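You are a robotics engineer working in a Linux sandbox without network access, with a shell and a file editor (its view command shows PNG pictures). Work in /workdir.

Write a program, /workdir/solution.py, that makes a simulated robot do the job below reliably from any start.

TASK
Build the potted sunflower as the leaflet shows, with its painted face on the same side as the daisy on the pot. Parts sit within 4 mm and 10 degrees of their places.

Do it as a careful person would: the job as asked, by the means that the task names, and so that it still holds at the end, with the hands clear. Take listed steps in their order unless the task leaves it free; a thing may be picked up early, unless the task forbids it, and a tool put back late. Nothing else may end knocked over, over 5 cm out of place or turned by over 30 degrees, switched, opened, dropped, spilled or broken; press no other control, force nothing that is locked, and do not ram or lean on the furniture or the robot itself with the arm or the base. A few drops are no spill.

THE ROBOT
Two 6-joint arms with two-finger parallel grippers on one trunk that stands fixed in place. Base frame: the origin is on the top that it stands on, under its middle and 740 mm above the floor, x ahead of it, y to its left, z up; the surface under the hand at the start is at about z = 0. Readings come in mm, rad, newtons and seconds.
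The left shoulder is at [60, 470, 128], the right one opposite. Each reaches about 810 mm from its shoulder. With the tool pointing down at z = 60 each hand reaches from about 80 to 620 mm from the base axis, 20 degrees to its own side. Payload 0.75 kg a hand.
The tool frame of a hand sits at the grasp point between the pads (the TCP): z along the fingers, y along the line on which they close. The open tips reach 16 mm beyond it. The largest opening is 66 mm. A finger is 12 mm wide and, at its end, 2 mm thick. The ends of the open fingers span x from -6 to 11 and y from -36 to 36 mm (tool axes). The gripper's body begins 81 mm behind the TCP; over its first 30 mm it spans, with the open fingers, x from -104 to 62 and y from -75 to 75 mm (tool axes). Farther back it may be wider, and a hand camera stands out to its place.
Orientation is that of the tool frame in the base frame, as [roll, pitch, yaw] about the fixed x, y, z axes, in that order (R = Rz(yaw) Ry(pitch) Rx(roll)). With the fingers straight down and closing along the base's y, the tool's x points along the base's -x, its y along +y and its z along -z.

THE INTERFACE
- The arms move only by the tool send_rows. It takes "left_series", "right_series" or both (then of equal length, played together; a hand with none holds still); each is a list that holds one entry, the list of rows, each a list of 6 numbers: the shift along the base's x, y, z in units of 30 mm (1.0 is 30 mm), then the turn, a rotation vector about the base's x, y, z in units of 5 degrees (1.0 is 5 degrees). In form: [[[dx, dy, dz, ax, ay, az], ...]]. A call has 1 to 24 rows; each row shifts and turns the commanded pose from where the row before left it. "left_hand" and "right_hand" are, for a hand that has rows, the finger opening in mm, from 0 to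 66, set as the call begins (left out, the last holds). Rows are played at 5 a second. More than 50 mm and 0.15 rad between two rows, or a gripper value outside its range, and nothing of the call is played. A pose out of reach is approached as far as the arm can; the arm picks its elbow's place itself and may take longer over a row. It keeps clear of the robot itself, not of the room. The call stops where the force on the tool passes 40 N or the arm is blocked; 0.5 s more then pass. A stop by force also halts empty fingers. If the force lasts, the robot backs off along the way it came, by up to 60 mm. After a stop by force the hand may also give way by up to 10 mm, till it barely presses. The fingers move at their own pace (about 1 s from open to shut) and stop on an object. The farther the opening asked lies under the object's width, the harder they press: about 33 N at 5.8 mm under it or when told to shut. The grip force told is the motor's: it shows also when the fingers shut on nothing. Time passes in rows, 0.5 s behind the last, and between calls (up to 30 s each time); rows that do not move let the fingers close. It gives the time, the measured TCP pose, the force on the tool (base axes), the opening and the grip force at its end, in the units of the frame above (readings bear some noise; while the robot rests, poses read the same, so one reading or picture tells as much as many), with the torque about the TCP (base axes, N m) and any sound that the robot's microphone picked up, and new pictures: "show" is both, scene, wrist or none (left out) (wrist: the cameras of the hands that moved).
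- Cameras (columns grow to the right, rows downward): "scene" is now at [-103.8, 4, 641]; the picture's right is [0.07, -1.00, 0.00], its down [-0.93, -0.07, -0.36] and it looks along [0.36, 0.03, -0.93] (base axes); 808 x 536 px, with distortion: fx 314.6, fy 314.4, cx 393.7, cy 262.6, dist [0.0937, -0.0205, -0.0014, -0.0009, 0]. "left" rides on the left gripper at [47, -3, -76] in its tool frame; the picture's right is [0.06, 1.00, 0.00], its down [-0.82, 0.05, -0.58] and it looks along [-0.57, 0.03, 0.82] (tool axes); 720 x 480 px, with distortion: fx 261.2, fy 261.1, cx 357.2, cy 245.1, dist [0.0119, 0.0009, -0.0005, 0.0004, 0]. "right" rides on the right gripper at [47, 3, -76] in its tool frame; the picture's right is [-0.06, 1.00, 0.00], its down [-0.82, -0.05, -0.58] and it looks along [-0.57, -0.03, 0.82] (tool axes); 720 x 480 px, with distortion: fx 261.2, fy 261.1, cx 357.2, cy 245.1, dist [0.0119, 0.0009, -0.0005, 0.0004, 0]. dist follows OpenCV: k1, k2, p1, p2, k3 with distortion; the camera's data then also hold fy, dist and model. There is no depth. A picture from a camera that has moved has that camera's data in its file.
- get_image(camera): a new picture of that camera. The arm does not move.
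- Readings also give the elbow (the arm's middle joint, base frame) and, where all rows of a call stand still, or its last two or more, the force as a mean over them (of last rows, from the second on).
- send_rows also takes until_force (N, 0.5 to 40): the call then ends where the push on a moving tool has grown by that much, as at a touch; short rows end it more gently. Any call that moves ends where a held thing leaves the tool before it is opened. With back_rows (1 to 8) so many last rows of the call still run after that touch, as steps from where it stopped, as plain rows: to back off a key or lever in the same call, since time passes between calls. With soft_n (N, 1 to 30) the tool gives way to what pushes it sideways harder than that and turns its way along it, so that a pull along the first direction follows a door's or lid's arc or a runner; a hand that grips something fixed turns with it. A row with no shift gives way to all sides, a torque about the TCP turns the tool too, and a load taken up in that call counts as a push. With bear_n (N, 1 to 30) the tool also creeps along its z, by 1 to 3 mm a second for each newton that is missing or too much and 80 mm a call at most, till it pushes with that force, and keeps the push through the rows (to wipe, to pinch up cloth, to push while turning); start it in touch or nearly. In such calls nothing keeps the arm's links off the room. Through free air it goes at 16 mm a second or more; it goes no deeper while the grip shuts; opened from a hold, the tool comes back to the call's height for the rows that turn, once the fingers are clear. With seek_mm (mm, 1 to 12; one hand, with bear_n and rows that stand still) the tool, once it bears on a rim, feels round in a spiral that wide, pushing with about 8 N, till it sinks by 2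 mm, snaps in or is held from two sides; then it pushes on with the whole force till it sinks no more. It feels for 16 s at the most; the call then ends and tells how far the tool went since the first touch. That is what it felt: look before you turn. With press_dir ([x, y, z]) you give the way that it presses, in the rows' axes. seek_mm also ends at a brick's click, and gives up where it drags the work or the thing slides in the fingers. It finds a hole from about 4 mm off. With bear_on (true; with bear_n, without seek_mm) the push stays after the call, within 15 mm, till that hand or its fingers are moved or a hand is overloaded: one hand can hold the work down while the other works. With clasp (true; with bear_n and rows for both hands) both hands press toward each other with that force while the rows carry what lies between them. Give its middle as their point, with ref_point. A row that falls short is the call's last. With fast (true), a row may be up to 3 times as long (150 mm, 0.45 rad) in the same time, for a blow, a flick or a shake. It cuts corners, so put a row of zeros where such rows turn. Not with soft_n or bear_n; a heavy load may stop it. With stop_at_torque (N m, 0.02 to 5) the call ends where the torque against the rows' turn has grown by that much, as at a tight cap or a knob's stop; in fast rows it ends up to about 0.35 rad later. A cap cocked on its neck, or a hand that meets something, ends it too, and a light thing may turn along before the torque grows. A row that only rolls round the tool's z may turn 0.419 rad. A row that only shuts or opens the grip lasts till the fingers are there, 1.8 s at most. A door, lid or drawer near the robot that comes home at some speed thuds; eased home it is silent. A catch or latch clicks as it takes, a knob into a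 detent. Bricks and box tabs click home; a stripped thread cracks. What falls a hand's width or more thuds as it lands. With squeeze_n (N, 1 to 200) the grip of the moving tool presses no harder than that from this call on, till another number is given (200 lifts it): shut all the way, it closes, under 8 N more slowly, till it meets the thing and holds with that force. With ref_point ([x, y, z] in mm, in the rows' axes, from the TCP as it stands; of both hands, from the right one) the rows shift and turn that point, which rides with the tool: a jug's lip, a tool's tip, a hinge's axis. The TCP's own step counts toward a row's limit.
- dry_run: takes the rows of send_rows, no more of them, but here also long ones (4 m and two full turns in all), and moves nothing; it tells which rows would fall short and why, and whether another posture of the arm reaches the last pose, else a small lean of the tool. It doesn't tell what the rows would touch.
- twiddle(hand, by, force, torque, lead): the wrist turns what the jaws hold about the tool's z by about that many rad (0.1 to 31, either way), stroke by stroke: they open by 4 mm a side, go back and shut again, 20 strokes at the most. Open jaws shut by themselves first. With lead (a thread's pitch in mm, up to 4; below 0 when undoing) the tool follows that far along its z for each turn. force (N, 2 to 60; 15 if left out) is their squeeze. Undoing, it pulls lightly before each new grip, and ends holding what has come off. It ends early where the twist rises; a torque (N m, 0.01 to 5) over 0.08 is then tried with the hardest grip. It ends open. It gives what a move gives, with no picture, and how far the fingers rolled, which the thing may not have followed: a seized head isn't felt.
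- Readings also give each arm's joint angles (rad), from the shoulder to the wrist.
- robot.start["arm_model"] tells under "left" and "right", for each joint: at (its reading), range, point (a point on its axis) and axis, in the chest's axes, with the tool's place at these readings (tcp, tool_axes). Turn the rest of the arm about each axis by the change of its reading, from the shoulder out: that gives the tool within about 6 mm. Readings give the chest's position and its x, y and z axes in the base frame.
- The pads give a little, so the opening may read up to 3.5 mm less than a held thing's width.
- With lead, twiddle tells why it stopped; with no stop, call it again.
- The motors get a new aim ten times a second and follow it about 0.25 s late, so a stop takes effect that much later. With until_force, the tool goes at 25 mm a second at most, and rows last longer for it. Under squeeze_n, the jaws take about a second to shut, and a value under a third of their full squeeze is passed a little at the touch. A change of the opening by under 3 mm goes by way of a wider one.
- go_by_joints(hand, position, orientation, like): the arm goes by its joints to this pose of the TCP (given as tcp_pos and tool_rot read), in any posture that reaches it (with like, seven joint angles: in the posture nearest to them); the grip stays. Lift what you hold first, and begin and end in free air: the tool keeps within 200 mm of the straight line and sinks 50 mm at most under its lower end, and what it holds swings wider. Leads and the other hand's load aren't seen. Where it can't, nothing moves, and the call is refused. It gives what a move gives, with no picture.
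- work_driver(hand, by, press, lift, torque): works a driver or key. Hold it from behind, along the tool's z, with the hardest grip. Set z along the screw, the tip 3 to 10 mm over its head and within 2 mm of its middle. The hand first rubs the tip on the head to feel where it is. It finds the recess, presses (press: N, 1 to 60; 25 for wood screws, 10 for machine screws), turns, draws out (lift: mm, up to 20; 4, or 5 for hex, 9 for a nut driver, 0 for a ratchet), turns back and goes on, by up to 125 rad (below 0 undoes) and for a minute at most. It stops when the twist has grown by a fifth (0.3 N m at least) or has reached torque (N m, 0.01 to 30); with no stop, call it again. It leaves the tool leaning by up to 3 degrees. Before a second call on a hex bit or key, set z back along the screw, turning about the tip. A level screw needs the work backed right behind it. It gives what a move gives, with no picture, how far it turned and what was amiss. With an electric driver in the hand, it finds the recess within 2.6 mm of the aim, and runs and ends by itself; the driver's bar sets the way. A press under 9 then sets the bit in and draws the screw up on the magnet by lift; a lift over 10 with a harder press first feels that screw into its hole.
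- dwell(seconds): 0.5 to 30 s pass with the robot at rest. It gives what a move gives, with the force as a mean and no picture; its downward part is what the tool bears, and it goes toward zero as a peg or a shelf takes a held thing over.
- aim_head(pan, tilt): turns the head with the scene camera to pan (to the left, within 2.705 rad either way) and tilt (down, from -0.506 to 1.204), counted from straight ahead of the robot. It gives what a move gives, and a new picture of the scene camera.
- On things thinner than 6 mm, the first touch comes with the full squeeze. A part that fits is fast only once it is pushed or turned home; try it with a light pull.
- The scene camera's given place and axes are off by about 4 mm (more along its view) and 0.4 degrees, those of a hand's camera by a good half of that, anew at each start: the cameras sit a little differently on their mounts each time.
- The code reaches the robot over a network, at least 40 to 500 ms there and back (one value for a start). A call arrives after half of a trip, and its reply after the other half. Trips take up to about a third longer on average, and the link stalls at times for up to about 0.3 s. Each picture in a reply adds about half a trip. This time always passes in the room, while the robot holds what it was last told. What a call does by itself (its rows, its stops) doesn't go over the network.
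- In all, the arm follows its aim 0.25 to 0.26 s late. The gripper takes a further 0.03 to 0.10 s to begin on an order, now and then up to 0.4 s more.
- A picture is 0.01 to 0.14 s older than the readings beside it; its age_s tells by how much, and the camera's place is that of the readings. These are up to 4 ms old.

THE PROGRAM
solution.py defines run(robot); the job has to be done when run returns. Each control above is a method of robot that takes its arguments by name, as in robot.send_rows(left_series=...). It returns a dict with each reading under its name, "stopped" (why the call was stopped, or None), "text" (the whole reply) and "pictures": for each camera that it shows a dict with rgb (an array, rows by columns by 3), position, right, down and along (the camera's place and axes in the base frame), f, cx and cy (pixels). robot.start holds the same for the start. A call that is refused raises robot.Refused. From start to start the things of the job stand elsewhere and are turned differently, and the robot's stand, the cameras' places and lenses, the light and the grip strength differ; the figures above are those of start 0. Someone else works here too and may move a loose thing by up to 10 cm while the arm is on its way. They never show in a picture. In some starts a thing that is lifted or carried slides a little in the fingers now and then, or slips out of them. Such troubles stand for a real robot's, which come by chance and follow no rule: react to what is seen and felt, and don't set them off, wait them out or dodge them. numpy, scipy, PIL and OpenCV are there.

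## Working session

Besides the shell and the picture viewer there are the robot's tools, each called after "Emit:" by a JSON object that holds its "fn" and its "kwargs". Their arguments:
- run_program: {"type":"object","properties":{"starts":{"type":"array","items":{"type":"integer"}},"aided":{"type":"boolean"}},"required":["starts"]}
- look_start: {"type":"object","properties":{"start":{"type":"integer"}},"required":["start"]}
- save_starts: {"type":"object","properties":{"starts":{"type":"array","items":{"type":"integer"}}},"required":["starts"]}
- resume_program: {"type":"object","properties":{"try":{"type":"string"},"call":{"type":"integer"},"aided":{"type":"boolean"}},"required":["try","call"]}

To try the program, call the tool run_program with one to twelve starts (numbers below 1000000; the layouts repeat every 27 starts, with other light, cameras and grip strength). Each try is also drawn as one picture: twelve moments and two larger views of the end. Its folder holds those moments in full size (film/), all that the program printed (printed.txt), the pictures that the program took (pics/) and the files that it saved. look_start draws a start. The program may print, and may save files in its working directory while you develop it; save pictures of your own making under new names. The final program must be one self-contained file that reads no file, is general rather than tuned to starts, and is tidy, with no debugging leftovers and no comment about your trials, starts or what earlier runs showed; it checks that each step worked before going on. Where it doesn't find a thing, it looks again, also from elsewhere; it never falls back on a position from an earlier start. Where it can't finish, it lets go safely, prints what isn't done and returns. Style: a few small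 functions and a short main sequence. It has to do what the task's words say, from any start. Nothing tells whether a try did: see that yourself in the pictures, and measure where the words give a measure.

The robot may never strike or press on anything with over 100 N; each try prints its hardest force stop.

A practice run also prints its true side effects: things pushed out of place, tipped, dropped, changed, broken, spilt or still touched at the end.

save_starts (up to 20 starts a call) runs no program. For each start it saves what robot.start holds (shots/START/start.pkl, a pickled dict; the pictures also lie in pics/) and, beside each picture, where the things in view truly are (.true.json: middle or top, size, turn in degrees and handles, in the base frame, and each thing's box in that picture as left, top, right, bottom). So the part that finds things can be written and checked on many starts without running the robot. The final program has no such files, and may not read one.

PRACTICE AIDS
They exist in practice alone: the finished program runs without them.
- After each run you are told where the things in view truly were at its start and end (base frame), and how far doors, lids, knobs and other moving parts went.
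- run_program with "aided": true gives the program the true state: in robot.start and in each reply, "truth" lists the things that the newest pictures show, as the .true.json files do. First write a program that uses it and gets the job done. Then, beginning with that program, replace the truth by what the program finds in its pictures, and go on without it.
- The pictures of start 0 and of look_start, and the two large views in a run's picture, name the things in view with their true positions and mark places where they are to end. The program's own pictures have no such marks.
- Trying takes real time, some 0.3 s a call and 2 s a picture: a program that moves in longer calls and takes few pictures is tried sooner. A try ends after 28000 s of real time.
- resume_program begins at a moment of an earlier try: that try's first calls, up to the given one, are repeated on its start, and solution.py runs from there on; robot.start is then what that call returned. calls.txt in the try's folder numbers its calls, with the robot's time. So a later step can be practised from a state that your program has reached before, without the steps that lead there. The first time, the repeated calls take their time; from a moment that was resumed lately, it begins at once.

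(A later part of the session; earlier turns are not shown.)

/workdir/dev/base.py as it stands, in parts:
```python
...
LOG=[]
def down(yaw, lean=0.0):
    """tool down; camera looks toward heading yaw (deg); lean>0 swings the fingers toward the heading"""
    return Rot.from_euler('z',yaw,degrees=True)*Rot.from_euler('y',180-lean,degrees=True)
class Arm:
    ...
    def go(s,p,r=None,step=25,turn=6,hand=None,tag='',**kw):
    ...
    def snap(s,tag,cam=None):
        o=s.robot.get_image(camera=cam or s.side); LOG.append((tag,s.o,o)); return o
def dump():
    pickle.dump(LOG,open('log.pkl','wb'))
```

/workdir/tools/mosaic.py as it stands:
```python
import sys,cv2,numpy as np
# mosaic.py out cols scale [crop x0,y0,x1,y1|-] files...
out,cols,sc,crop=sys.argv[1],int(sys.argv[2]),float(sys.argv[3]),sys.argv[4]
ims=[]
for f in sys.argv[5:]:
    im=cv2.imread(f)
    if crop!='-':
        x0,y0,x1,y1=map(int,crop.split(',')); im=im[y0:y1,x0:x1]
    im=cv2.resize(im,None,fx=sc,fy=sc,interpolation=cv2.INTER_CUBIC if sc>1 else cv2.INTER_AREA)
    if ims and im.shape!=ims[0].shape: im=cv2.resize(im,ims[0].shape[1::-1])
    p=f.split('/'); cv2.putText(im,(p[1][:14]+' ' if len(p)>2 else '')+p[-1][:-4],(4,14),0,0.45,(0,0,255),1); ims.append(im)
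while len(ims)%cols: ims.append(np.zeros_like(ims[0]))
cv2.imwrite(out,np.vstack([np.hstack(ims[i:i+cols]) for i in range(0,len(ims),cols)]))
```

View /workdir/tmp/m.png

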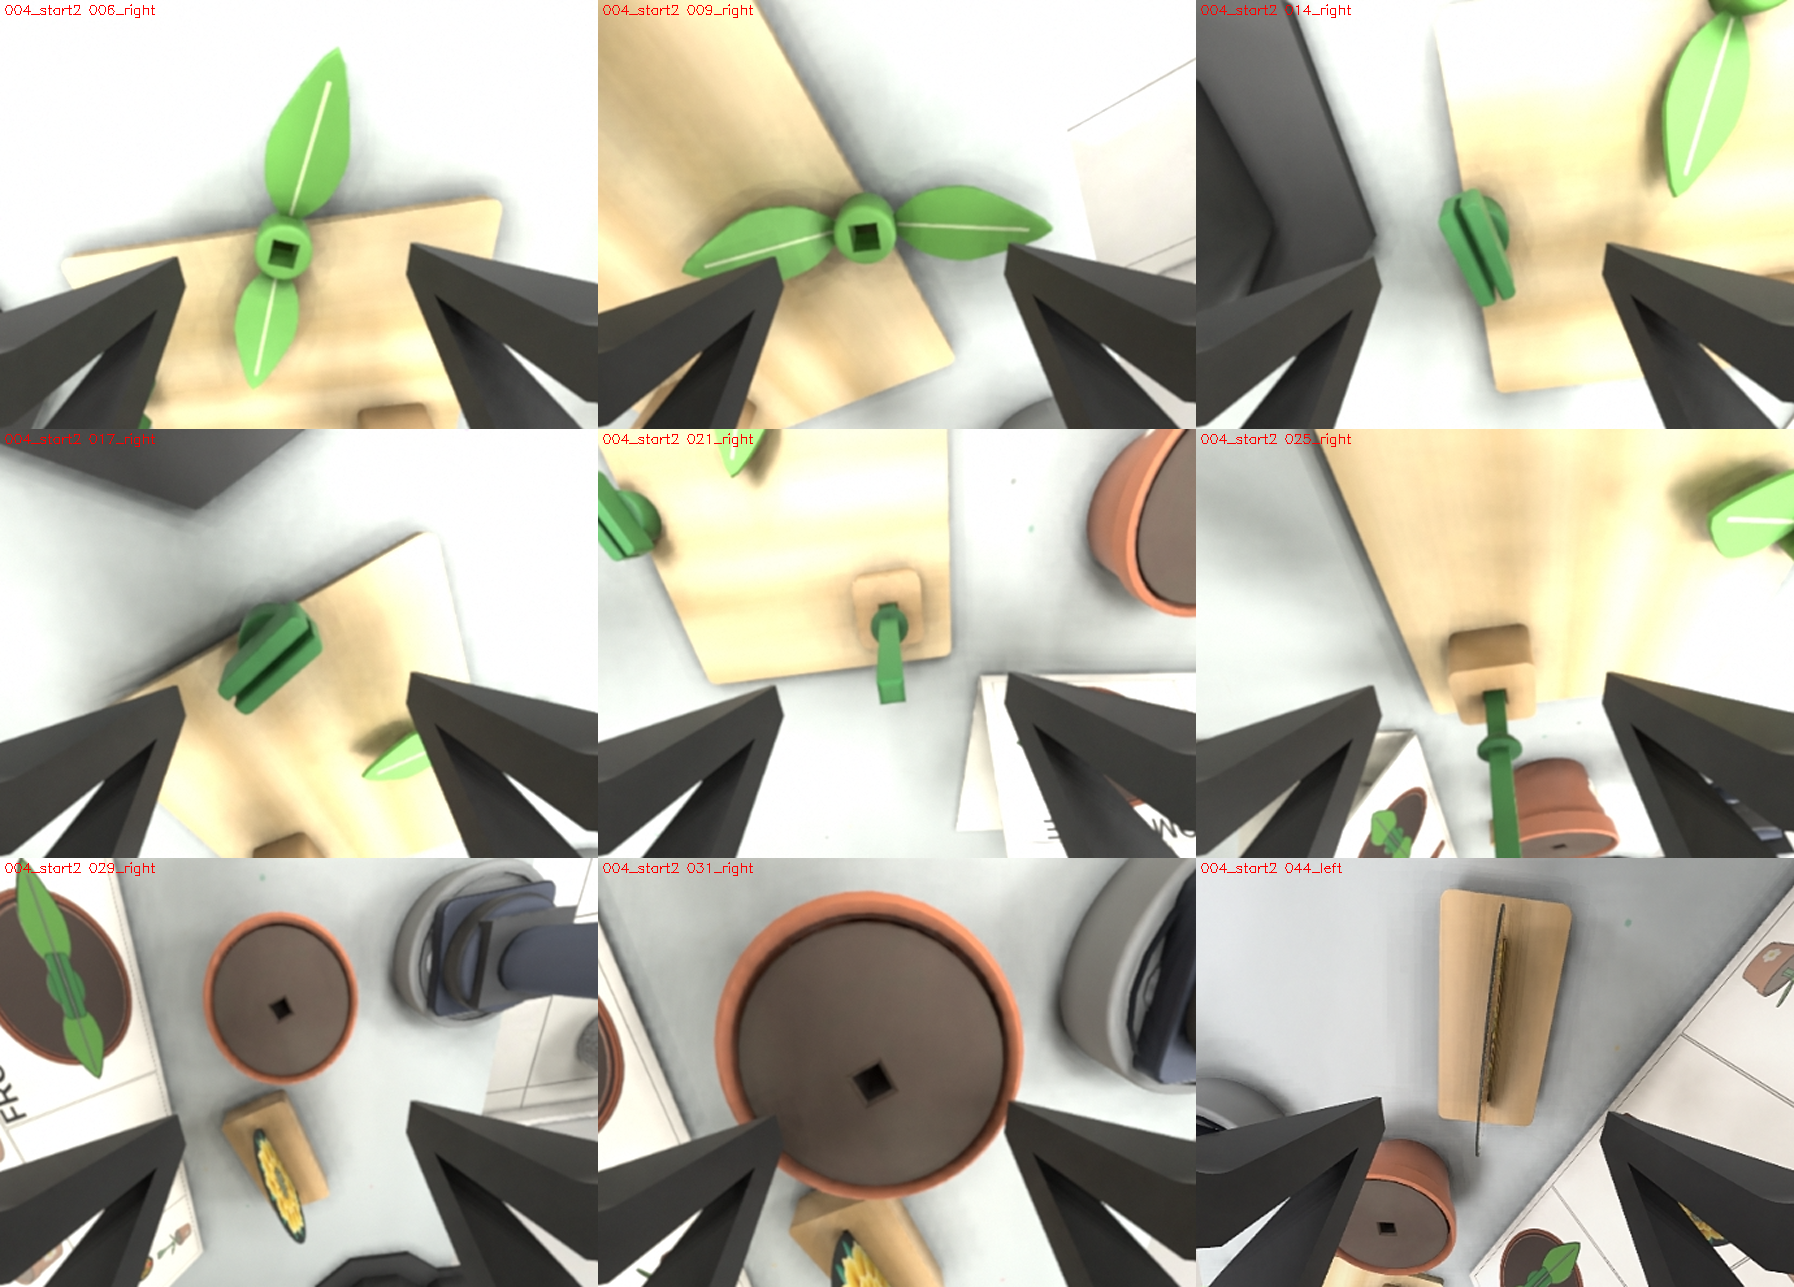

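View /workdir/tmp/m2.png

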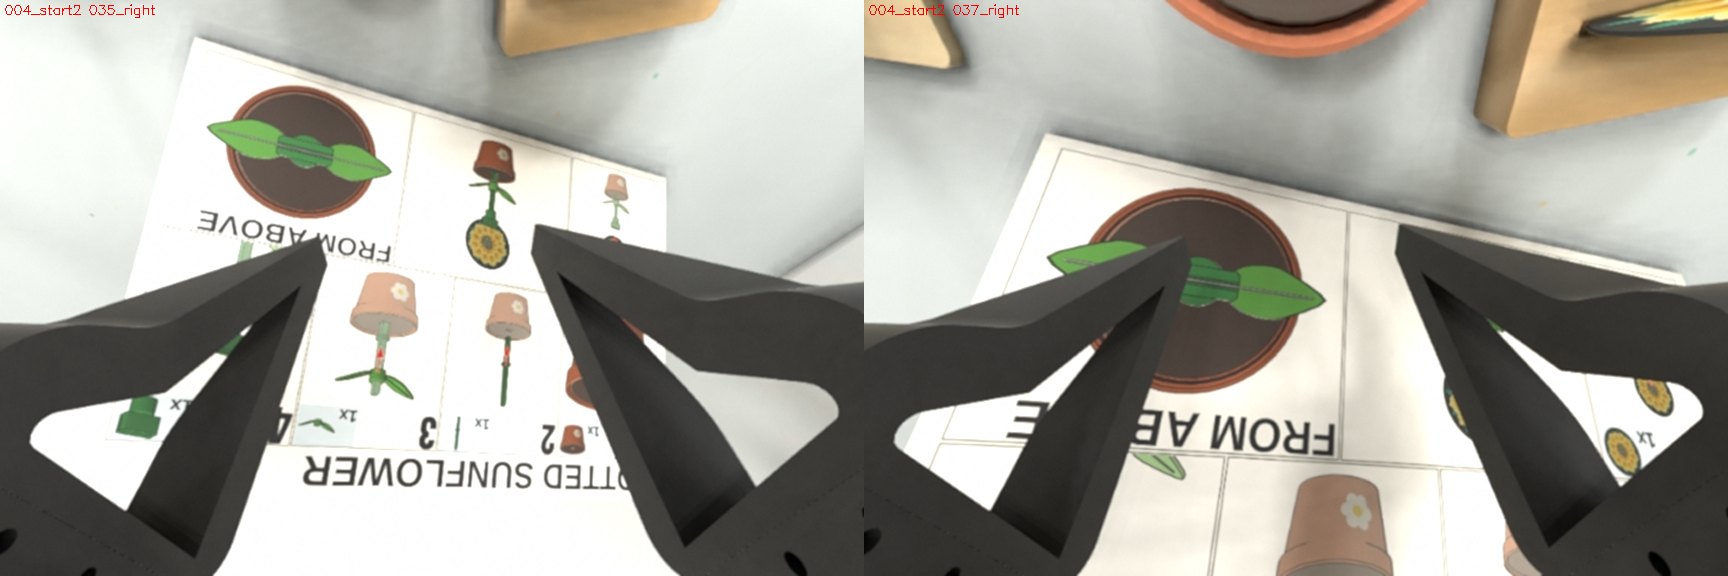

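```bash
cd /workdir; cat > dev/kin.py <<'E'
import numpy as np
from scipy.spatial.transform import Rotation as Rot
def T_(R,p):
    T=np.eye(4); T[:3,:3]=R; T[:3,3]=p; return T
class Kin:
    def __init__(s,start,side):
        m=start['arm_model'][side]; s.J=[0,1,3,4,5,6]
        c=np.array(start['chest position'])
        s.at=np.array(m['at'])[s.J]; s.rng=np.array(m['range'])[s.J]
        s.pt=np.array(m['point'])[s.J]+c; s.ax=np.array(m['axis'])[s.J]; s.ax/=np.linalg.norm(s.ax,axis=1)[:,None]
        s.T0=T_(Rot.from_matrix(np.array(m['tool_axes']).T).as_matrix(),np.array(m['tcp'])+c)
    def fk(s,q,jac=False):
        T=np.eye(4); A=[];P=[]
        for a,p,d in zip(s.ax,s.pt,q-s.at):
            A.append(T[:3,:3]@a); P.append(T[:3,:3]@p+T[:3,3])
            R=Rot.from_rotvec(a*d).as_matrix(); T=T@T_(R,p-R@p)
        T=T@s.T0
        if jac:
            A=np.array(A); return T,np.vstack([np.cross(A,T[:3,3]-np.array(P)).T,A.T])
        return T
    def ik(s,T,q):
        q=q.copy()
        for i in range(30):
            F,J=s.fk(q,True); e=np.r_[T[:3,3]-F[:3,3],Rot.from_matrix(T[:3,:3]@F[:3,:3].T).as_rotvec()]
            d=np.linalg.lstsq(J,e,rcond=None)[0]; q+=d*min(1,0.3/ (np.abs(d).max()+1e-12))
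            if np.abs(d).max()<1e-6: break
        return q
E
cat > tmp/t.py <<'E'
import sys,pickle; sys.path.insert(0,'dev')
from kin import *
np.set_printoptions(precision=2,suppress=True,linewidth=200)
st=pickle.load(open('shots/2/start.pkl','rb')); L=pickle.load(open('runs/004_start2/log.pkl','rb'))
for tag,o,p in L:
    side=list(p['pictures'])[0]; k=Kin(st,side); T=k.fk(np.array(o[side+'_joint angles'])[k.J]); r=Rot.from_euler('xyz',o[side+'_tool_rot'])
    c=p['pictures'][side]
    Rc=np.array([c['right'],c['down'],c['along']]).T
    print(tag,T[:3,3]-o[side+'_tcp_pos'],(Rot.from_matrix(T[:3,:3])*r.inv()).as_rotvec(degrees=True),r.inv().apply(c['position']-o[side+'_tcp_pos']),(r.inv()*Rot.from_matrix(Rc)).as_rotvec(degrees=True))
print(L[1][2]['truth'])
for s in range(0,27,3):
    st=pickle.load(open(f'shots/{s}/start.pkl','rb'))
    for side in ('left','right'):
        c=st['pictures'][side]; r=Rot.from_euler('xyz',st[side+'_tool_rot']);Rc=np.array([c['right'],c['down'],c['along']]).T
        print(s,side,r.inv().apply(c['position']-st[side+'_tcp_pos']),(r.inv()*Rot.from_matrix(Rc)).as_rotvec(degrees=True),c['f'],c['cx'],c['cy'],c['dist'])
E
python3 tmp/t.py; python3 tools/mosaic.py tmp/m.png 3 0.6 - shots/{0,1,3,5,7,9,12,14,15,20,22,24}/pics/000_right.png
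```

```text
a [-0.09  0.08  0.1 ] [ 0.13 -0.06 -0.04] [ 46.77   2.95 -75.15] [-26.96 -28.45  90.22]
leaf pair [-0.16 -0.12 -0.47] [-0.04  0.03 -0.02] [ 46.46   3.   -75.15] [-26.92 -28.5   90.21]
leaf pair [-0.53  0.33  0.24] [0.03 0.07 0.05] [ 46.9    2.51 -75.57] [-26.92 -28.53  90.21]
disc clip [ 0.21  0.13 -0.04] [-0.08 -0.06  0.  ] [ 46.64   3.06 -75.37] [-26.91 -28.55  90.2 ]
disc clip [ 0.    0.28 -0.01] [-0.05 -0.06  0.02] [ 46.81   2.57 -75.52] [-26.85 -28.55  90.2 ]
stem [-0.53 -0.24 -0.43] [-0.08  0.05  0.07] [ 46.6    2.86 -75.15] [-26.93 -28.48  90.17]
stem [-0.35  0.17 -0.46] [-0.02  0.   -0.07] [ 46.78   2.8  -75.09] [-26.87 -28.57  90.17]
pot [-0.1  -0.13  0.59] [-0.03 -0.02 -0.03] [ 46.93   2.18 -75.66] [-26.88 -28.57  90.23]
pot [-0.2   0.13 -0.04] [ 0.08 -0.    0.05] [ 47.08   2.49 -74.96] [-26.95 -28.57  90.11]
leaflet [-0.57 -0.21 -0.46] [-0.06  0.08  0.03] [ 46.88   2.71 -75.2 ] [-26.95 -28.47  90.23]
leaflet [ 0.16 -0.13 -1.08] [-0.09  0.02 -0.02] [ 46.44   2.38 -75.09] [-26.9  -28.49  90.2 ]
disc [-0.51 -0.14  0.13] [-0.11  0.05 -0.07] [ 47.46  -3.34 -75.92] [-28.02 -26.44  83.68]
disc [-0.16  0.37 -0.36] [0.07 0.02 0.04] [ 47.37  -3.38 -76.08] [-28.08 -26.37  83.62]
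[{'name': 'daisy pot', 'centre': [145.0, 10.0, 36.0], 'size': [107.0, 107.0, 72.0], 'yaw': -71.0, 'tilt': 0, 'foot_top_z': [0.0, 72.0]}, {'name': 'square stem', 'centre': [177.0, -169.0, 86.0], 'size': [22.0, 22.0, 150.0], 'yaw': -92.0, 'tilt': 0, 'foot_top_z': [11.0, 161.0]}, {'name': 'leaf pair', 'centre': [34.0, -216.0, 25.0], 'size': [134.0, 29.0, 31.0], 'yaw': 157.0, 'tilt': 0, 'foot_top_z': [9.0, 40.0]}, {'name': 'disc clip', 'centre': [102.0, -317.0, 30.0], 'size': [40.0, 26.0, 41.0], 'yaw': -167.0, 'tilt': 0, 'foot_top_z': [9.0, 50.0]}, {'name': 'sunflower disc', 'centre': [171.0, 165.0, 70.0], 'size': [120.0, 120.0, 1.0], 'yaw': -75.0, 'tilt': 93, 'foot_top_z': [10.0, 130.0]}, {'name': 'flower parts board', 'centre': [125.0, -223.0, 20.0], 'size': [200.0, 190.0, 39.0], 'yaw': -92.0, 'tilt': 0, 'foot_top_z': [0.0, 39.0]}, {'name': 'sunflower disc holder', 'centre': [173.0, 165.0, 16.0], 'size': [130.0, 70.0, 32.0], 'yaw': -75.0, 'tilt': 0, 'foot_top_z': [0.0, 32.0]}, {'name': 'sunflower leaflet', 'centre': [372.0, 92.0, 133.0], 'size': [420.0, 193.0, 265.0], 'yaw': -99.0, 'tilt': 0, 'foot_top_z': [0.0, 265.0]}]
0 left [ 47.73  -2.87 -75.91] [-28.14 -26.46  83.71] 261.2 357.2 245.1 [ 0.01  0.   -0.    0.    0.  ]
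0 right [ 47.24   3.08 -75.54] [-26.96 -28.49  90.29] 261.2 357.2 245.1 [ 0.01  0.   -0.    0.    0.  ]
3 left [ 47.24  -2.76 -76.1 ] [-28.08 -26.43  83.59] 261.2 357.2 245.1 [ 0.01  0.   -0.    0.    0.  ]
3 right [ 47.09   3.06 -75.2 ] [-26.82 -28.51  90.11] 261.2 357.2 245.1 [ 0.01  0.   -0.    0.    0.  ]
6 left [ 46.94  -2.91 -76.12] [-28.09 -26.4   83.76] 261.2 357.2 245.1 [ 0.01  0.   -0.    0.    0.  ]
6 right [ 47.41   2.84 -75.67] [-26.95 -28.42  90.34] 261.2 357.2 245.1 [ 0.01  0.   -0.    0.    0.  ]
9 left [ 46.92  -2.75 -76.05] [-28.11 -26.35  83.58] 261.2 357.2 245.1 [ 0.01  0.   -0.    0.    0.  ]
9 right [ 47.43   2.47 -75.07] [-26.9  -28.37  90.17] 261.2 357.2 245.1 [ 0.01  0.   -0.    0.    0.  ]
12 left [ 46.43  -2.56 -75.8 ] [-28.22 -26.35  83.58] 261.2 357.2 245.1 [ 0.01  0.   -0.    0.    0.  ]
12 right [ 47.15   2.42 -75.28] [-27.06 -28.37  90.21] 261.2 357.2 245.1 [ 0.01  0.   -0.    0.    0.  ]
15 left [ 47.34  -3.02 -76.21] [-27.99 -26.54  83.67] 261.2 357.2 245.1 [ 0.01  0.   -0.    0.    0.  ]
15 right [ 47.     3.05 -75.06] [-26.89 -28.65  90.23] 261.2 357.2 245.1 [ 0.01  0.   -0.    0.    0.  ]
18 left [ 47.04  -2.12 -75.8 ] [-28.18 -26.38  83.63] 261.2 357.2 245.1 [ 0.01  0.   -0.    0.    0.  ]
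18 right [ 47.     2.39 -75.59] [-26.95 -28.5   90.23] 261.2 357.2 245.1 [ 0.01  0.   -0.    0.    0.  ]
21 left [ 47.94  -2.94 -76.31] [-28.1  -26.44  83.61] 261.2 357.2 245.1 [ 0.01  0.   -0.    0.    0.  ]
21 right [ 46.99   3.15 -75.23] [-26.8  -28.46  90.22] 261.2 357.2 245.1 [ 0.01  0.   -0.    0.    0.  ]
24 left [ 47.14  -2.51 -76.11] [-28.11 -26.45  83.6 ] 261.2 357.2 245.1 [ 0.01  0.   -0.    0.    0.  ]
24 right [ 46.77   3.08 -75.36] [-26.92 -28.5   90.15] 261.2 357.2 245.1 [ 0.01  0.   -0.    0.    0.  ]
```

View /workdir/tmp/m.png

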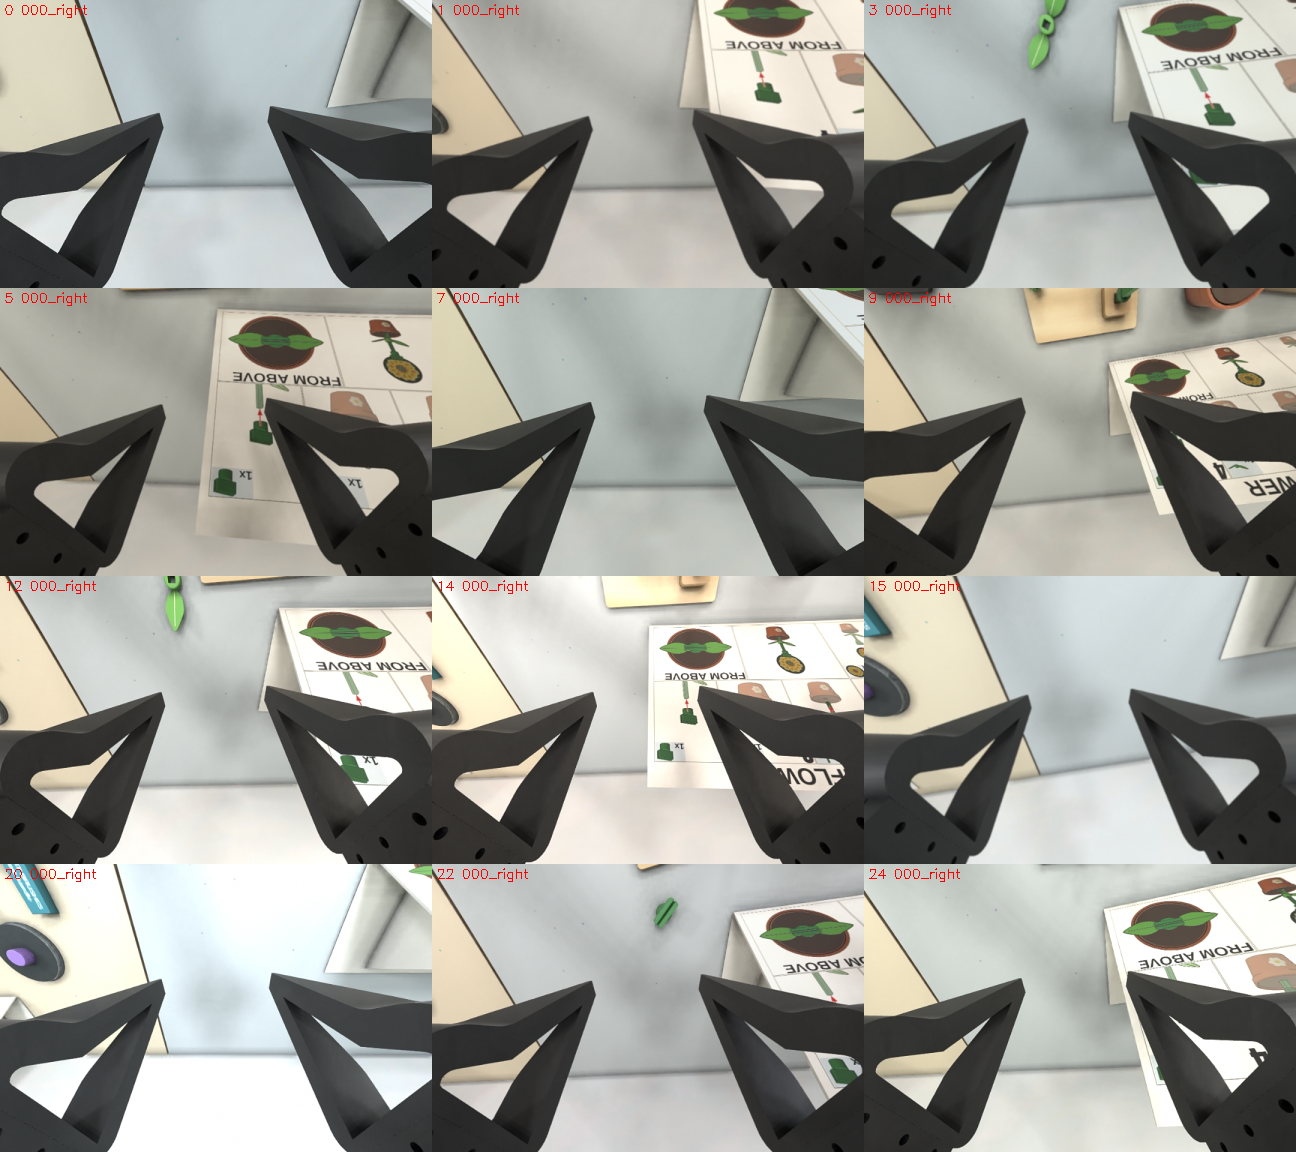

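```bash
cd /workdir; cat > dev/e2.py <<'E'
def run(robot):
    rng=np.random.default_rng(0)
    L,R=Arm(robot,'left'),Arm(robot,'right')
    T={t['name']:np.array(t['centre']) for t in robot.start['truth']}
    LOG.append(('start',robot.start,None))
    L.go([220,380,270],down(0)); R.go([220,-380,270],down(0))
    L.snap('scene','scene')
    pot=T['daisy pot']
    for A,sg,n in ((R,-1,30),(L,1,22)):
        k=Kin(robot.start,A.side); q=k.at.copy()
        done=0
        while done<n:
            p=np.array([rng.uniform(125,200),sg*rng.uniform(-20,240),rng.uniform(205,300)])
            yaw=-sg*rng.uniform(-30,170); r=down(yaw,rng.uniform(-25,10))
            if abs(p[1])<110 and p[0]<150: continue
            Tt=T_(r.as_matrix(),p); qq=k.ik(Tt,q)
            if np.abs(k.fk(qq)-Tt).max()>1e-3 or qq[2]<0.45 or qq[4]>2.1 or abs(qq[5])>2.9: continue
            cam=p+r.apply([47,0,-76]); v=r.inv().apply(pot-cam); 
            al=v@[-.57,0,.82]; u=v[1]/al; w=v@[-.82,0,-.58]/al
            if al<0 or abs(u)>0.9 or w<-0.7 or w>-0.15+0.3*(abs(u)<0.15): continue
            body=p+r.apply([-60,0,-110])
            if np.hypot(*body[:2])<130: continue
            A.go(p,r,step=35,turn=8); A.snap('cal'); done+=1; q=qq
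        if A is R:
            A.go([pot[0],pot[1]-30,230],down(80))
            for ax in range(3):
                for d in [1.5]*6+[-1.5]*10+[1.5]*4:
                    e=np.zeros(3); e[ax]=d
                    o=A.go(A.cp+e,tag='fr'); LOG.append(('fr',o,(A.cp,A.cr.as_matrix())))
        A.go([220,sg*380,270],down(0))
    dump()
E
cat dev/kin.py dev/base.py dev/e2.py > solution.py
```

```text
(no output)
```

Emit:
{"fn": "run_program", "kwargs": {"starts": [8,13], "aided": true}}

```text
start 8: the program ran to its end; ended at 293 s after 170 calls; force stops 0; side effects: none; picture: runs/005_start8/film.png
truly, at the start (base frame, mm): daisy pot middle [186.0, 76.0, 36.0], turned -88.0 degrees; square stem middle [198.0, -115.0, 86.0], turned -90.0 degrees; leaf pair middle [109.0, -217.0, 25.0], turned 83.0 degrees; disc clip middle [40.0, -210.0, 21.0], turned 48.0 degrees; sunflower disc middle [122.0, 254.0, 70.0], turned -82.0 degrees; sunflower leaflet middle [375.0, 63.0, 133.0], turned -88.0 degrees; flower parts board middle [148.0, -170.0, 20.0], turned -90.0 degrees; sunflower disc holder middle [124.0, 254.0, 16.0], turned -82.0 degrees
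truly, at the end (base frame, mm): daisy pot middle [186.0, 76.0, 36.0], turned -88.0 degrees; square stem middle [198.0, -115.0, 86.0], turned -90.0 degrees; leaf pair middle [109.0, -217.0, 25.0], turned 83.0 degrees; disc clip middle [40.0, -210.0, 21.0], turned 48.0 degrees; sunflower disc middle [122.0, 254.0, 70.0], turned -82.0 degrees; sunflower disc holder middle [124.0, 254.0, 16.0], turned -82.0 degrees; flower parts board middle [148.0, -170.0, 20.0], turned -90.0 degrees; sunflower leaflet middle [375.0, 63.0, 133.0], turned -88.0 degrees; brush box middle [270.0, -723.0, 10.0], turned 1.0 degrees
.0, 1.464, -0.063, 1.751, -0.728] None
 left cmd [190.13  62.16 253.27] err [-0.13  4.84  3.73] rot [ 0.37  1.7  -0.14] F [-1.6, 7.4, -3.7] q [1.244, 0.244, 0.0, 1.154, 0.028, 1.756, -0.304] None
 left cmd [158.59  85.72 234.12] err [2.61 0.68 0.88] rot [-0.    0.07 -0.03] F [2.7, -6.7, 2.1] q [1.297, 0.143, 0.0, 1.367, 0.033, 1.653, 1.012] None
 left cmd [153.1  103.03 225.57] err [-2.9   2.87  4.33] rot [-0.44  0.21  0.44] F [-1.9, 4.5, -1.7] q [1.244, 0.222, 0.0, 1.306, 0.164, 1.868, 0.559] None
 left cmd [174.81 151.67 213.05] err [-1.31  0.23  4.85] rot [0.35 1.84 0.16] F [1.3, -5.0, 2.2] q [1.21, -0.068, 0.0, 1.686, 0.031, 1.529, -0.298] None
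 left cmd [184.67 133.02 217.4 ] err [-3.07  4.08  4.  ] rot [ 0.21 -0.77 -0.45] F [-1.3, 3.8, -1.8] q [1.098, 0.01, 0.0, 1.597, 0.218, 1.59, 1.319] None
 left cmd [194.57 102.88 290.07] err [2.13 3.82 2.33] rot [-0.12  1.54  0.68] F [-1.2, 3.3, -2.7] q [1.201, 0.117, 0.0, 1.21, 0.023, 1.801, 0.136] None
 left cmd [161.38 164.26 235.13] err [0.62 0.94 3.47] rot [2.02 1.82 1.15] F [2.0, -5.0, 1.7] q [1.388, -0.042, 0.0, 1.611, -0.23, 1.717, -1.201] None
 left cmd [125.46 167.5  269.28] err [-0.66  3.    2.82] rot [ 1.1   2.03 -0.48] F [1.0, 0.6, -1.2] q [1.344, -0.14, 0.0, 1.583, 0.023, 1.74, -0.433] None
 left cmd [156.57  78.38 216.3 ] err [-2.67  4.72  3.4 ] rot [-0.11  0.73 -0.64] F [-1.7, 5.3, -2.4] q [1.316, 0.168, 0.0, 1.384, 0.031, 1.642, 0.34] None
 left cmd [153.31 164.21 226.94] err [-1.91  0.69  5.66] rot [-0.2  -0.57 -0.92] F [0.3, -5.0, 2.1] q [1.297, -0.143, 0.0, 1.717, -0.028, 1.555, 1.302] None
 left cmd [175.15  91.64 217.99] err [-1.05  4.26  3.31] rot [0.97 1.76 0.23] F [-1.7, 4.6, -2.4] q [1.257, 0.11, 0.0, 1.456, 0.035, 1.583, -0.532] None
 left cmd [137.3  159.22 238.79] err [ 3.8  -0.02  4.01] rot [1.95 1.67 0.74] F [0.9, -4.2, 1.8] q [1.29, -0.103, 0.0, 1.641, 0.04, 1.639, -1.367] None
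 left cmd [179.91 116.8  249.12] err [-1.31  3.4   3.88] rot [-0.37  0.08 -0.61] F [-1.5, 2.9, -2.8] q [1.255, 0.023, 0.0, 1.461, -0.017, 1.637, 0.988] None
 left cmd [162.06 102.84 283.13] err [2.94 3.56 4.07] rot [-0.14 -0.57 -0.04] F [-1.2, 5.5, -3.6] q [1.335, 0.065, 0.0, 1.297, -0.089, 1.749, 1.236] None
 left cmd [191.68  -0.37 205.89] err [-3.08  2.67  2.51] rot [-0.26  0.3   0.28] F [-1.8, 7.9, -3.1] q [1.246, 0.597, 0.0, 0.764, 0.145, 1.913, 0.792] None
 left cmd [220. 380. 270.] err [ 2.   0.5 10.1] rot [-1.3  -0.51 -0.21] F [1.3, -2.4, 2.5] q [0.487, -0.567, 0.0, 1.915, 0.017, 1.777, 0.487] None

start 13: the program ran to its end; ended at 263 s after 170 calls; force stops 0; side effects: none; picture: runs/005_start13/film.png
truly, at the start (base frame, mm): daisy pot middle [164.0, 26.0, 36.0], turned -76.0 degrees; square stem middle [194.0, -105.0, 86.0], turned -89.0 degrees; leaf pair middle [189.0, -248.0, 25.0], turned -176.0 degrees; disc clip middle [320.0, -350.0, 21.0], turned -101.0 degrees; sunflower disc middle [154.0, 258.0, 70.0], turned -122.0 degrees; sunflower leaflet middle [380.0, 133.0, 133.0], turned -92.0 degrees; flower parts board middle [144.0, -160.0, 20.0], turned -89.0 degrees; sunflower disc holder middle [156.0, 257.0, 16.0], turned -122.0 degrees
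truly, at the end (base frame, mm): daisy pot middle [164.0, 26.0, 36.0], turned -76.0 degrees; square stem middle [194.0, -105.0, 86.0], turned -89.0 degrees; leaf pair middle [189.0, -248.0, 25.0], turned -176.0 degrees; disc clip middle [320.0, -350.0, 21.0], turned -101.0 degrees; sunflower disc middle [154.0, 258.0, 70.0], turned -122.0 degrees; sunflower disc holder middle [156.0, 257.0, 16.0], turned -122.0 degrees; sunflower leaflet middle [380.0, 133.0, 133.0], turned -92.0 degrees; flower parts board middle [144.0, -160.0, 20.0], turned -89.0 degrees; brush box middle [270.0, -723.0, 10.0], turned 1.0 degrees
7] q [1.311, 0.302, 0.0, 1.216, 0.023, 1.581, 0.068] None
 left cmd [152.07 130.   255.14] err [-0.97 -2.1   4.76] rot [-0.21  0.34 -0.49] F [0.7, -5.0, 1.9] q [1.292, 0.014, 0.0, 1.45, 0.033, 1.716, 0.569] None
 left cmd [175.68 125.15 241.79] err [-2.98  3.95  4.51] rot [0.57 1.88 0.42] F [-1.5, 3.7, -3.4] q [1.251, 0.061, 0.0, 1.44, -0.002, 1.731, -0.398] None
 left cmd [150.52  58.83 256.85] err [0.08 4.77 2.95] rot [0.63 1.55 0.24] F [-0.8, 6.9, -3.3] q [1.347, 0.271, 0.0, 1.108, 0.009, 1.843, -0.262] None
 left cmd [153.71 127.1  298.65] err [-2.11 -1.6   3.35] rot [-0.09  1.01 -0.36] F [1.4, -5.6, 2.8] q [1.316, -0.028, 0.0, 1.358, -0.009, 1.742, 0.337] None
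 left cmd [170.29 113.94 284.11] err [1.21 1.36 5.29] rot [0.7  1.8  1.13] F [-2.0, 6.5, -3.7] q [1.314, 0.269, 0.0, 1.035, -0.103, 2.115, -0.468] None
 left cmd [147.19 129.35 218.59] err [1.81 0.55 3.51] rot [ 0.36 -0.74  0.46] F [2.4, -4.5, 1.9] q [1.225, -0.045, 0.0, 1.653, 0.157, 1.513, 1.702] None
 left cmd [182.16 139.68 235.79] err [1.54 2.82 1.41] rot [1.92 2.05 0.77] F [0.5, -1.2, -1.5] q [1.248, 0.066, 0.0, 1.468, -0.07, 1.756, -0.73] None
 left cmd [190.13  62.16 253.27] err [-0.83  2.94  3.23] rot [ 0.54  1.88 -0.37] F [-2.0, 6.4, -3.6] q [1.248, 0.253, 0.0, 1.141, 0.031, 1.763, -0.305] None
 left cmd [158.59  85.72 234.12] err [1.91 0.98 2.48] rot [-0.04 -0.04  0.14] F [2.9, -5.6, 2.3] q [1.297, 0.141, 0.0, 1.365, 0.035, 1.656, 1.018] None
 left cmd [172.13 212.81 221.15] err [1.77 0.59 4.15] rot [-0.35 -0.28  0.42] F [2.3, -4.2, 0.8] q [0.946, -0.147, 0.0, 1.789, 0.297, 1.702, 0.96] None
 left cmd [174.81 151.67 213.05] err [0.49 5.23 7.05] rot [-0.    1.87  0.55] F [-0.4, 1.3, -0.3] q [1.197, -0.086, 0.0, 1.696, 0.035, 1.531, -0.302] None
 left cmd [184.67 133.02 217.4 ] err [-3.17  5.58  5.6 ] rot [-0.04 -0.71 -0.11] F [-1.0, 0.9, -1.3] q [1.094, 0.003, 0.0, 1.6, 0.222, 1.59, 1.321] None
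 left cmd [194.57 102.88 290.07] err [0.83 4.82 5.83] rot [-0.25  1.53  0.74] F [-2.4, 4.1, -4.7] q [1.201, 0.112, 0.0, 1.203, 0.024, 1.808, 0.138] None
 left cmd [168.97   9.97 268.57] err [2.73 3.93 3.53] rot [ 0.23 -1.03  0.9 ] F [-1.5, 4.5, -1.4] q [1.203, 0.379, 0.0, 0.929, 0.311, 1.773, 1.789] None
 left cmd [156.57  78.38 216.3 ] err [ 3.33  1.32 -0.1 ] rot [0.09 1.43 0.88] F [1.9, -6.9, 1.2] q [1.299, 0.19, 0.0, 1.368, 0.042, 1.646, 0.349] None
 left cmd [220. 380. 270.] err [-0.6  1.4  9.3] rot [-1.01  0.   -0.09] F [1.8, -1.8, 2.8] q [0.49, -0.571, 0.0, 1.918, 0.016, 1.785, 0.49] None
```

```bash
cd /workdir; cat > tmp/t.py <<'E'
import sys,pickle; sys.path.insert(0,'dev')
from kin import *
np.set_printoptions(precision=1,suppress=True,linewidth=200)
L=pickle.load(open('runs/005_start8/log.pkl','rb')); st=L[0][1]; k=Kin(st,'right')
q0=None
for i,(tag,o,c) in enumerate([l for l in L if l[0]=='fr']):
    q=np.array(o['right_joint angles'])[k.J]; qc=k.ik(T_(c[1],c[0]),q)
    if q0 is None:q0=qc;p0=c[0]
    if i%2==0 or i>40: print(c[0]-p0,np.array(o['right_tcp_pos'])-p0,'qc',(qc-q0)*1000,'q-qc',(q-qc)*1000,o['right_mean force'])
E
python3 tmp/t.py; P=runs/005_start8/pics; python3 tools/mosaic.py tmp/m.png 3 0.6 - $(ls $P/*right.png | sed -n 2,10p)
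```

```text
[0. 0. 0.] [-0.4 -6.8 -2.2] qc [0. 0. 0. 0. 0. 0.] q-qc [ -9.7 -20.4  39.8  16.  -11.8  16.2] [-1.39, -3.81, -0.53]
[3. 0. 0.] [-0.3 -6.5 -1.8] qc [ -5.5   6.8 -12.6  -0.    5.8  -5.5] q-qc [-4.3 -9.2 17.4 17.  -0.6 15.7] [-0.87, -2.27, 0.68]
[6. 0. 0.] [ 1.6 -6.7 -2.7] qc [-10.9  12.5 -22.8  -0.   10.3 -10.9] q-qc [  0.2 -13.9  24.6  17.   -3.1  14.1] [-0.54, -1.61, 0.57]
[6. 0. 0.] [ 3.  -6.9 -2.5] qc [-10.9  13.2 -24.1  -0.   11.  -10.9] q-qc [ -3.8 -12.6  22.   17.   -3.8  13.1] [-0.76, -1.96, 0.52]
[3. 0. 0.] [ 3.  -7.1 -2.4] qc [ -5.5   9.3 -17.6  -0.    8.3  -5.5] q-qc [-9.3 -6.7 14.5 17.   0.9  7.7] [-0.22, -1.37, 0.47]
[0. 0. 0.] [ 2.1 -7.  -2.7] qc [ -0.   18.8 -37.9   0.   19.1  -0. ] q-qc [-12.7 -16.2  32.7  17.   -8.9   5.2] [0.13, -1.51, 0.46]
[-3.  0.  0.] [-1.  -5.9 -2.9] qc [  5.5  22.1 -45.8   0.   23.7   5.5] q-qc [-13.2 -23.5  47.6  17.  -18.5   4.7] [0.45, 0.49, 0.7]
[-6.  0.  0.] [ -4.   -4.3 -13. ] qc [  11.   145.  -295.1    0.   150.1   11. ] q-qc [ -11.7 -187.4  419.    17.  -209.     5.2] [2.44, 8.15, 2.07]
[-6.  0.  0.] [-5.  -5.4 -7.3] qc [11.  -5.3  8.5  0.  -3.1 11. ] q-qc [-11.7 -41.1 101.4  17.  -45.7   6.2] [0.54, -0.22, -0.43]
[-3.  0.  0.] [-5.  -6.7 -1.8] qc [  5.5  22.8 -47.2   0.   24.4   5.5] q-qc [ -4.2 -65.2 131.1  17.  -57.2  11.7] [-1.27, -5.58, -1.93]
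[-1.5  1.5  0. ] [-4.7 -5.4 -2.7] qc [  3.4  12.5 -23.3   0.   10.9   3.4] q-qc [ -4.2 -28.9  56.2  17.  -19.7  13.8] [-1.2, -3.85, -0.54]
[-1.5  4.5  0. ] [-4.5 -4.8 -2.9] qc [  4.7  -5.6  17.8   0.  -12.3   4.7] q-qc [-5.5 -1.8  0.  17.   8.5 12.5] [-0.6, -2.82, -0.07]Traceback (most recent call last):
  File "/workdir/tmp/t.py", line 9, in <module>
    if i%2==0 or i>40: print(c[0]-p0,np.array(o['right_tcp_pos'])-p0,'qc',(qc-q0)*1000,'q-qc',(q-qc)*1000,o['right_mean force'])
                                                                                                          ~^^^^^^^^^^^^^^^^^^^^
KeyError: 'right_mean force'
```

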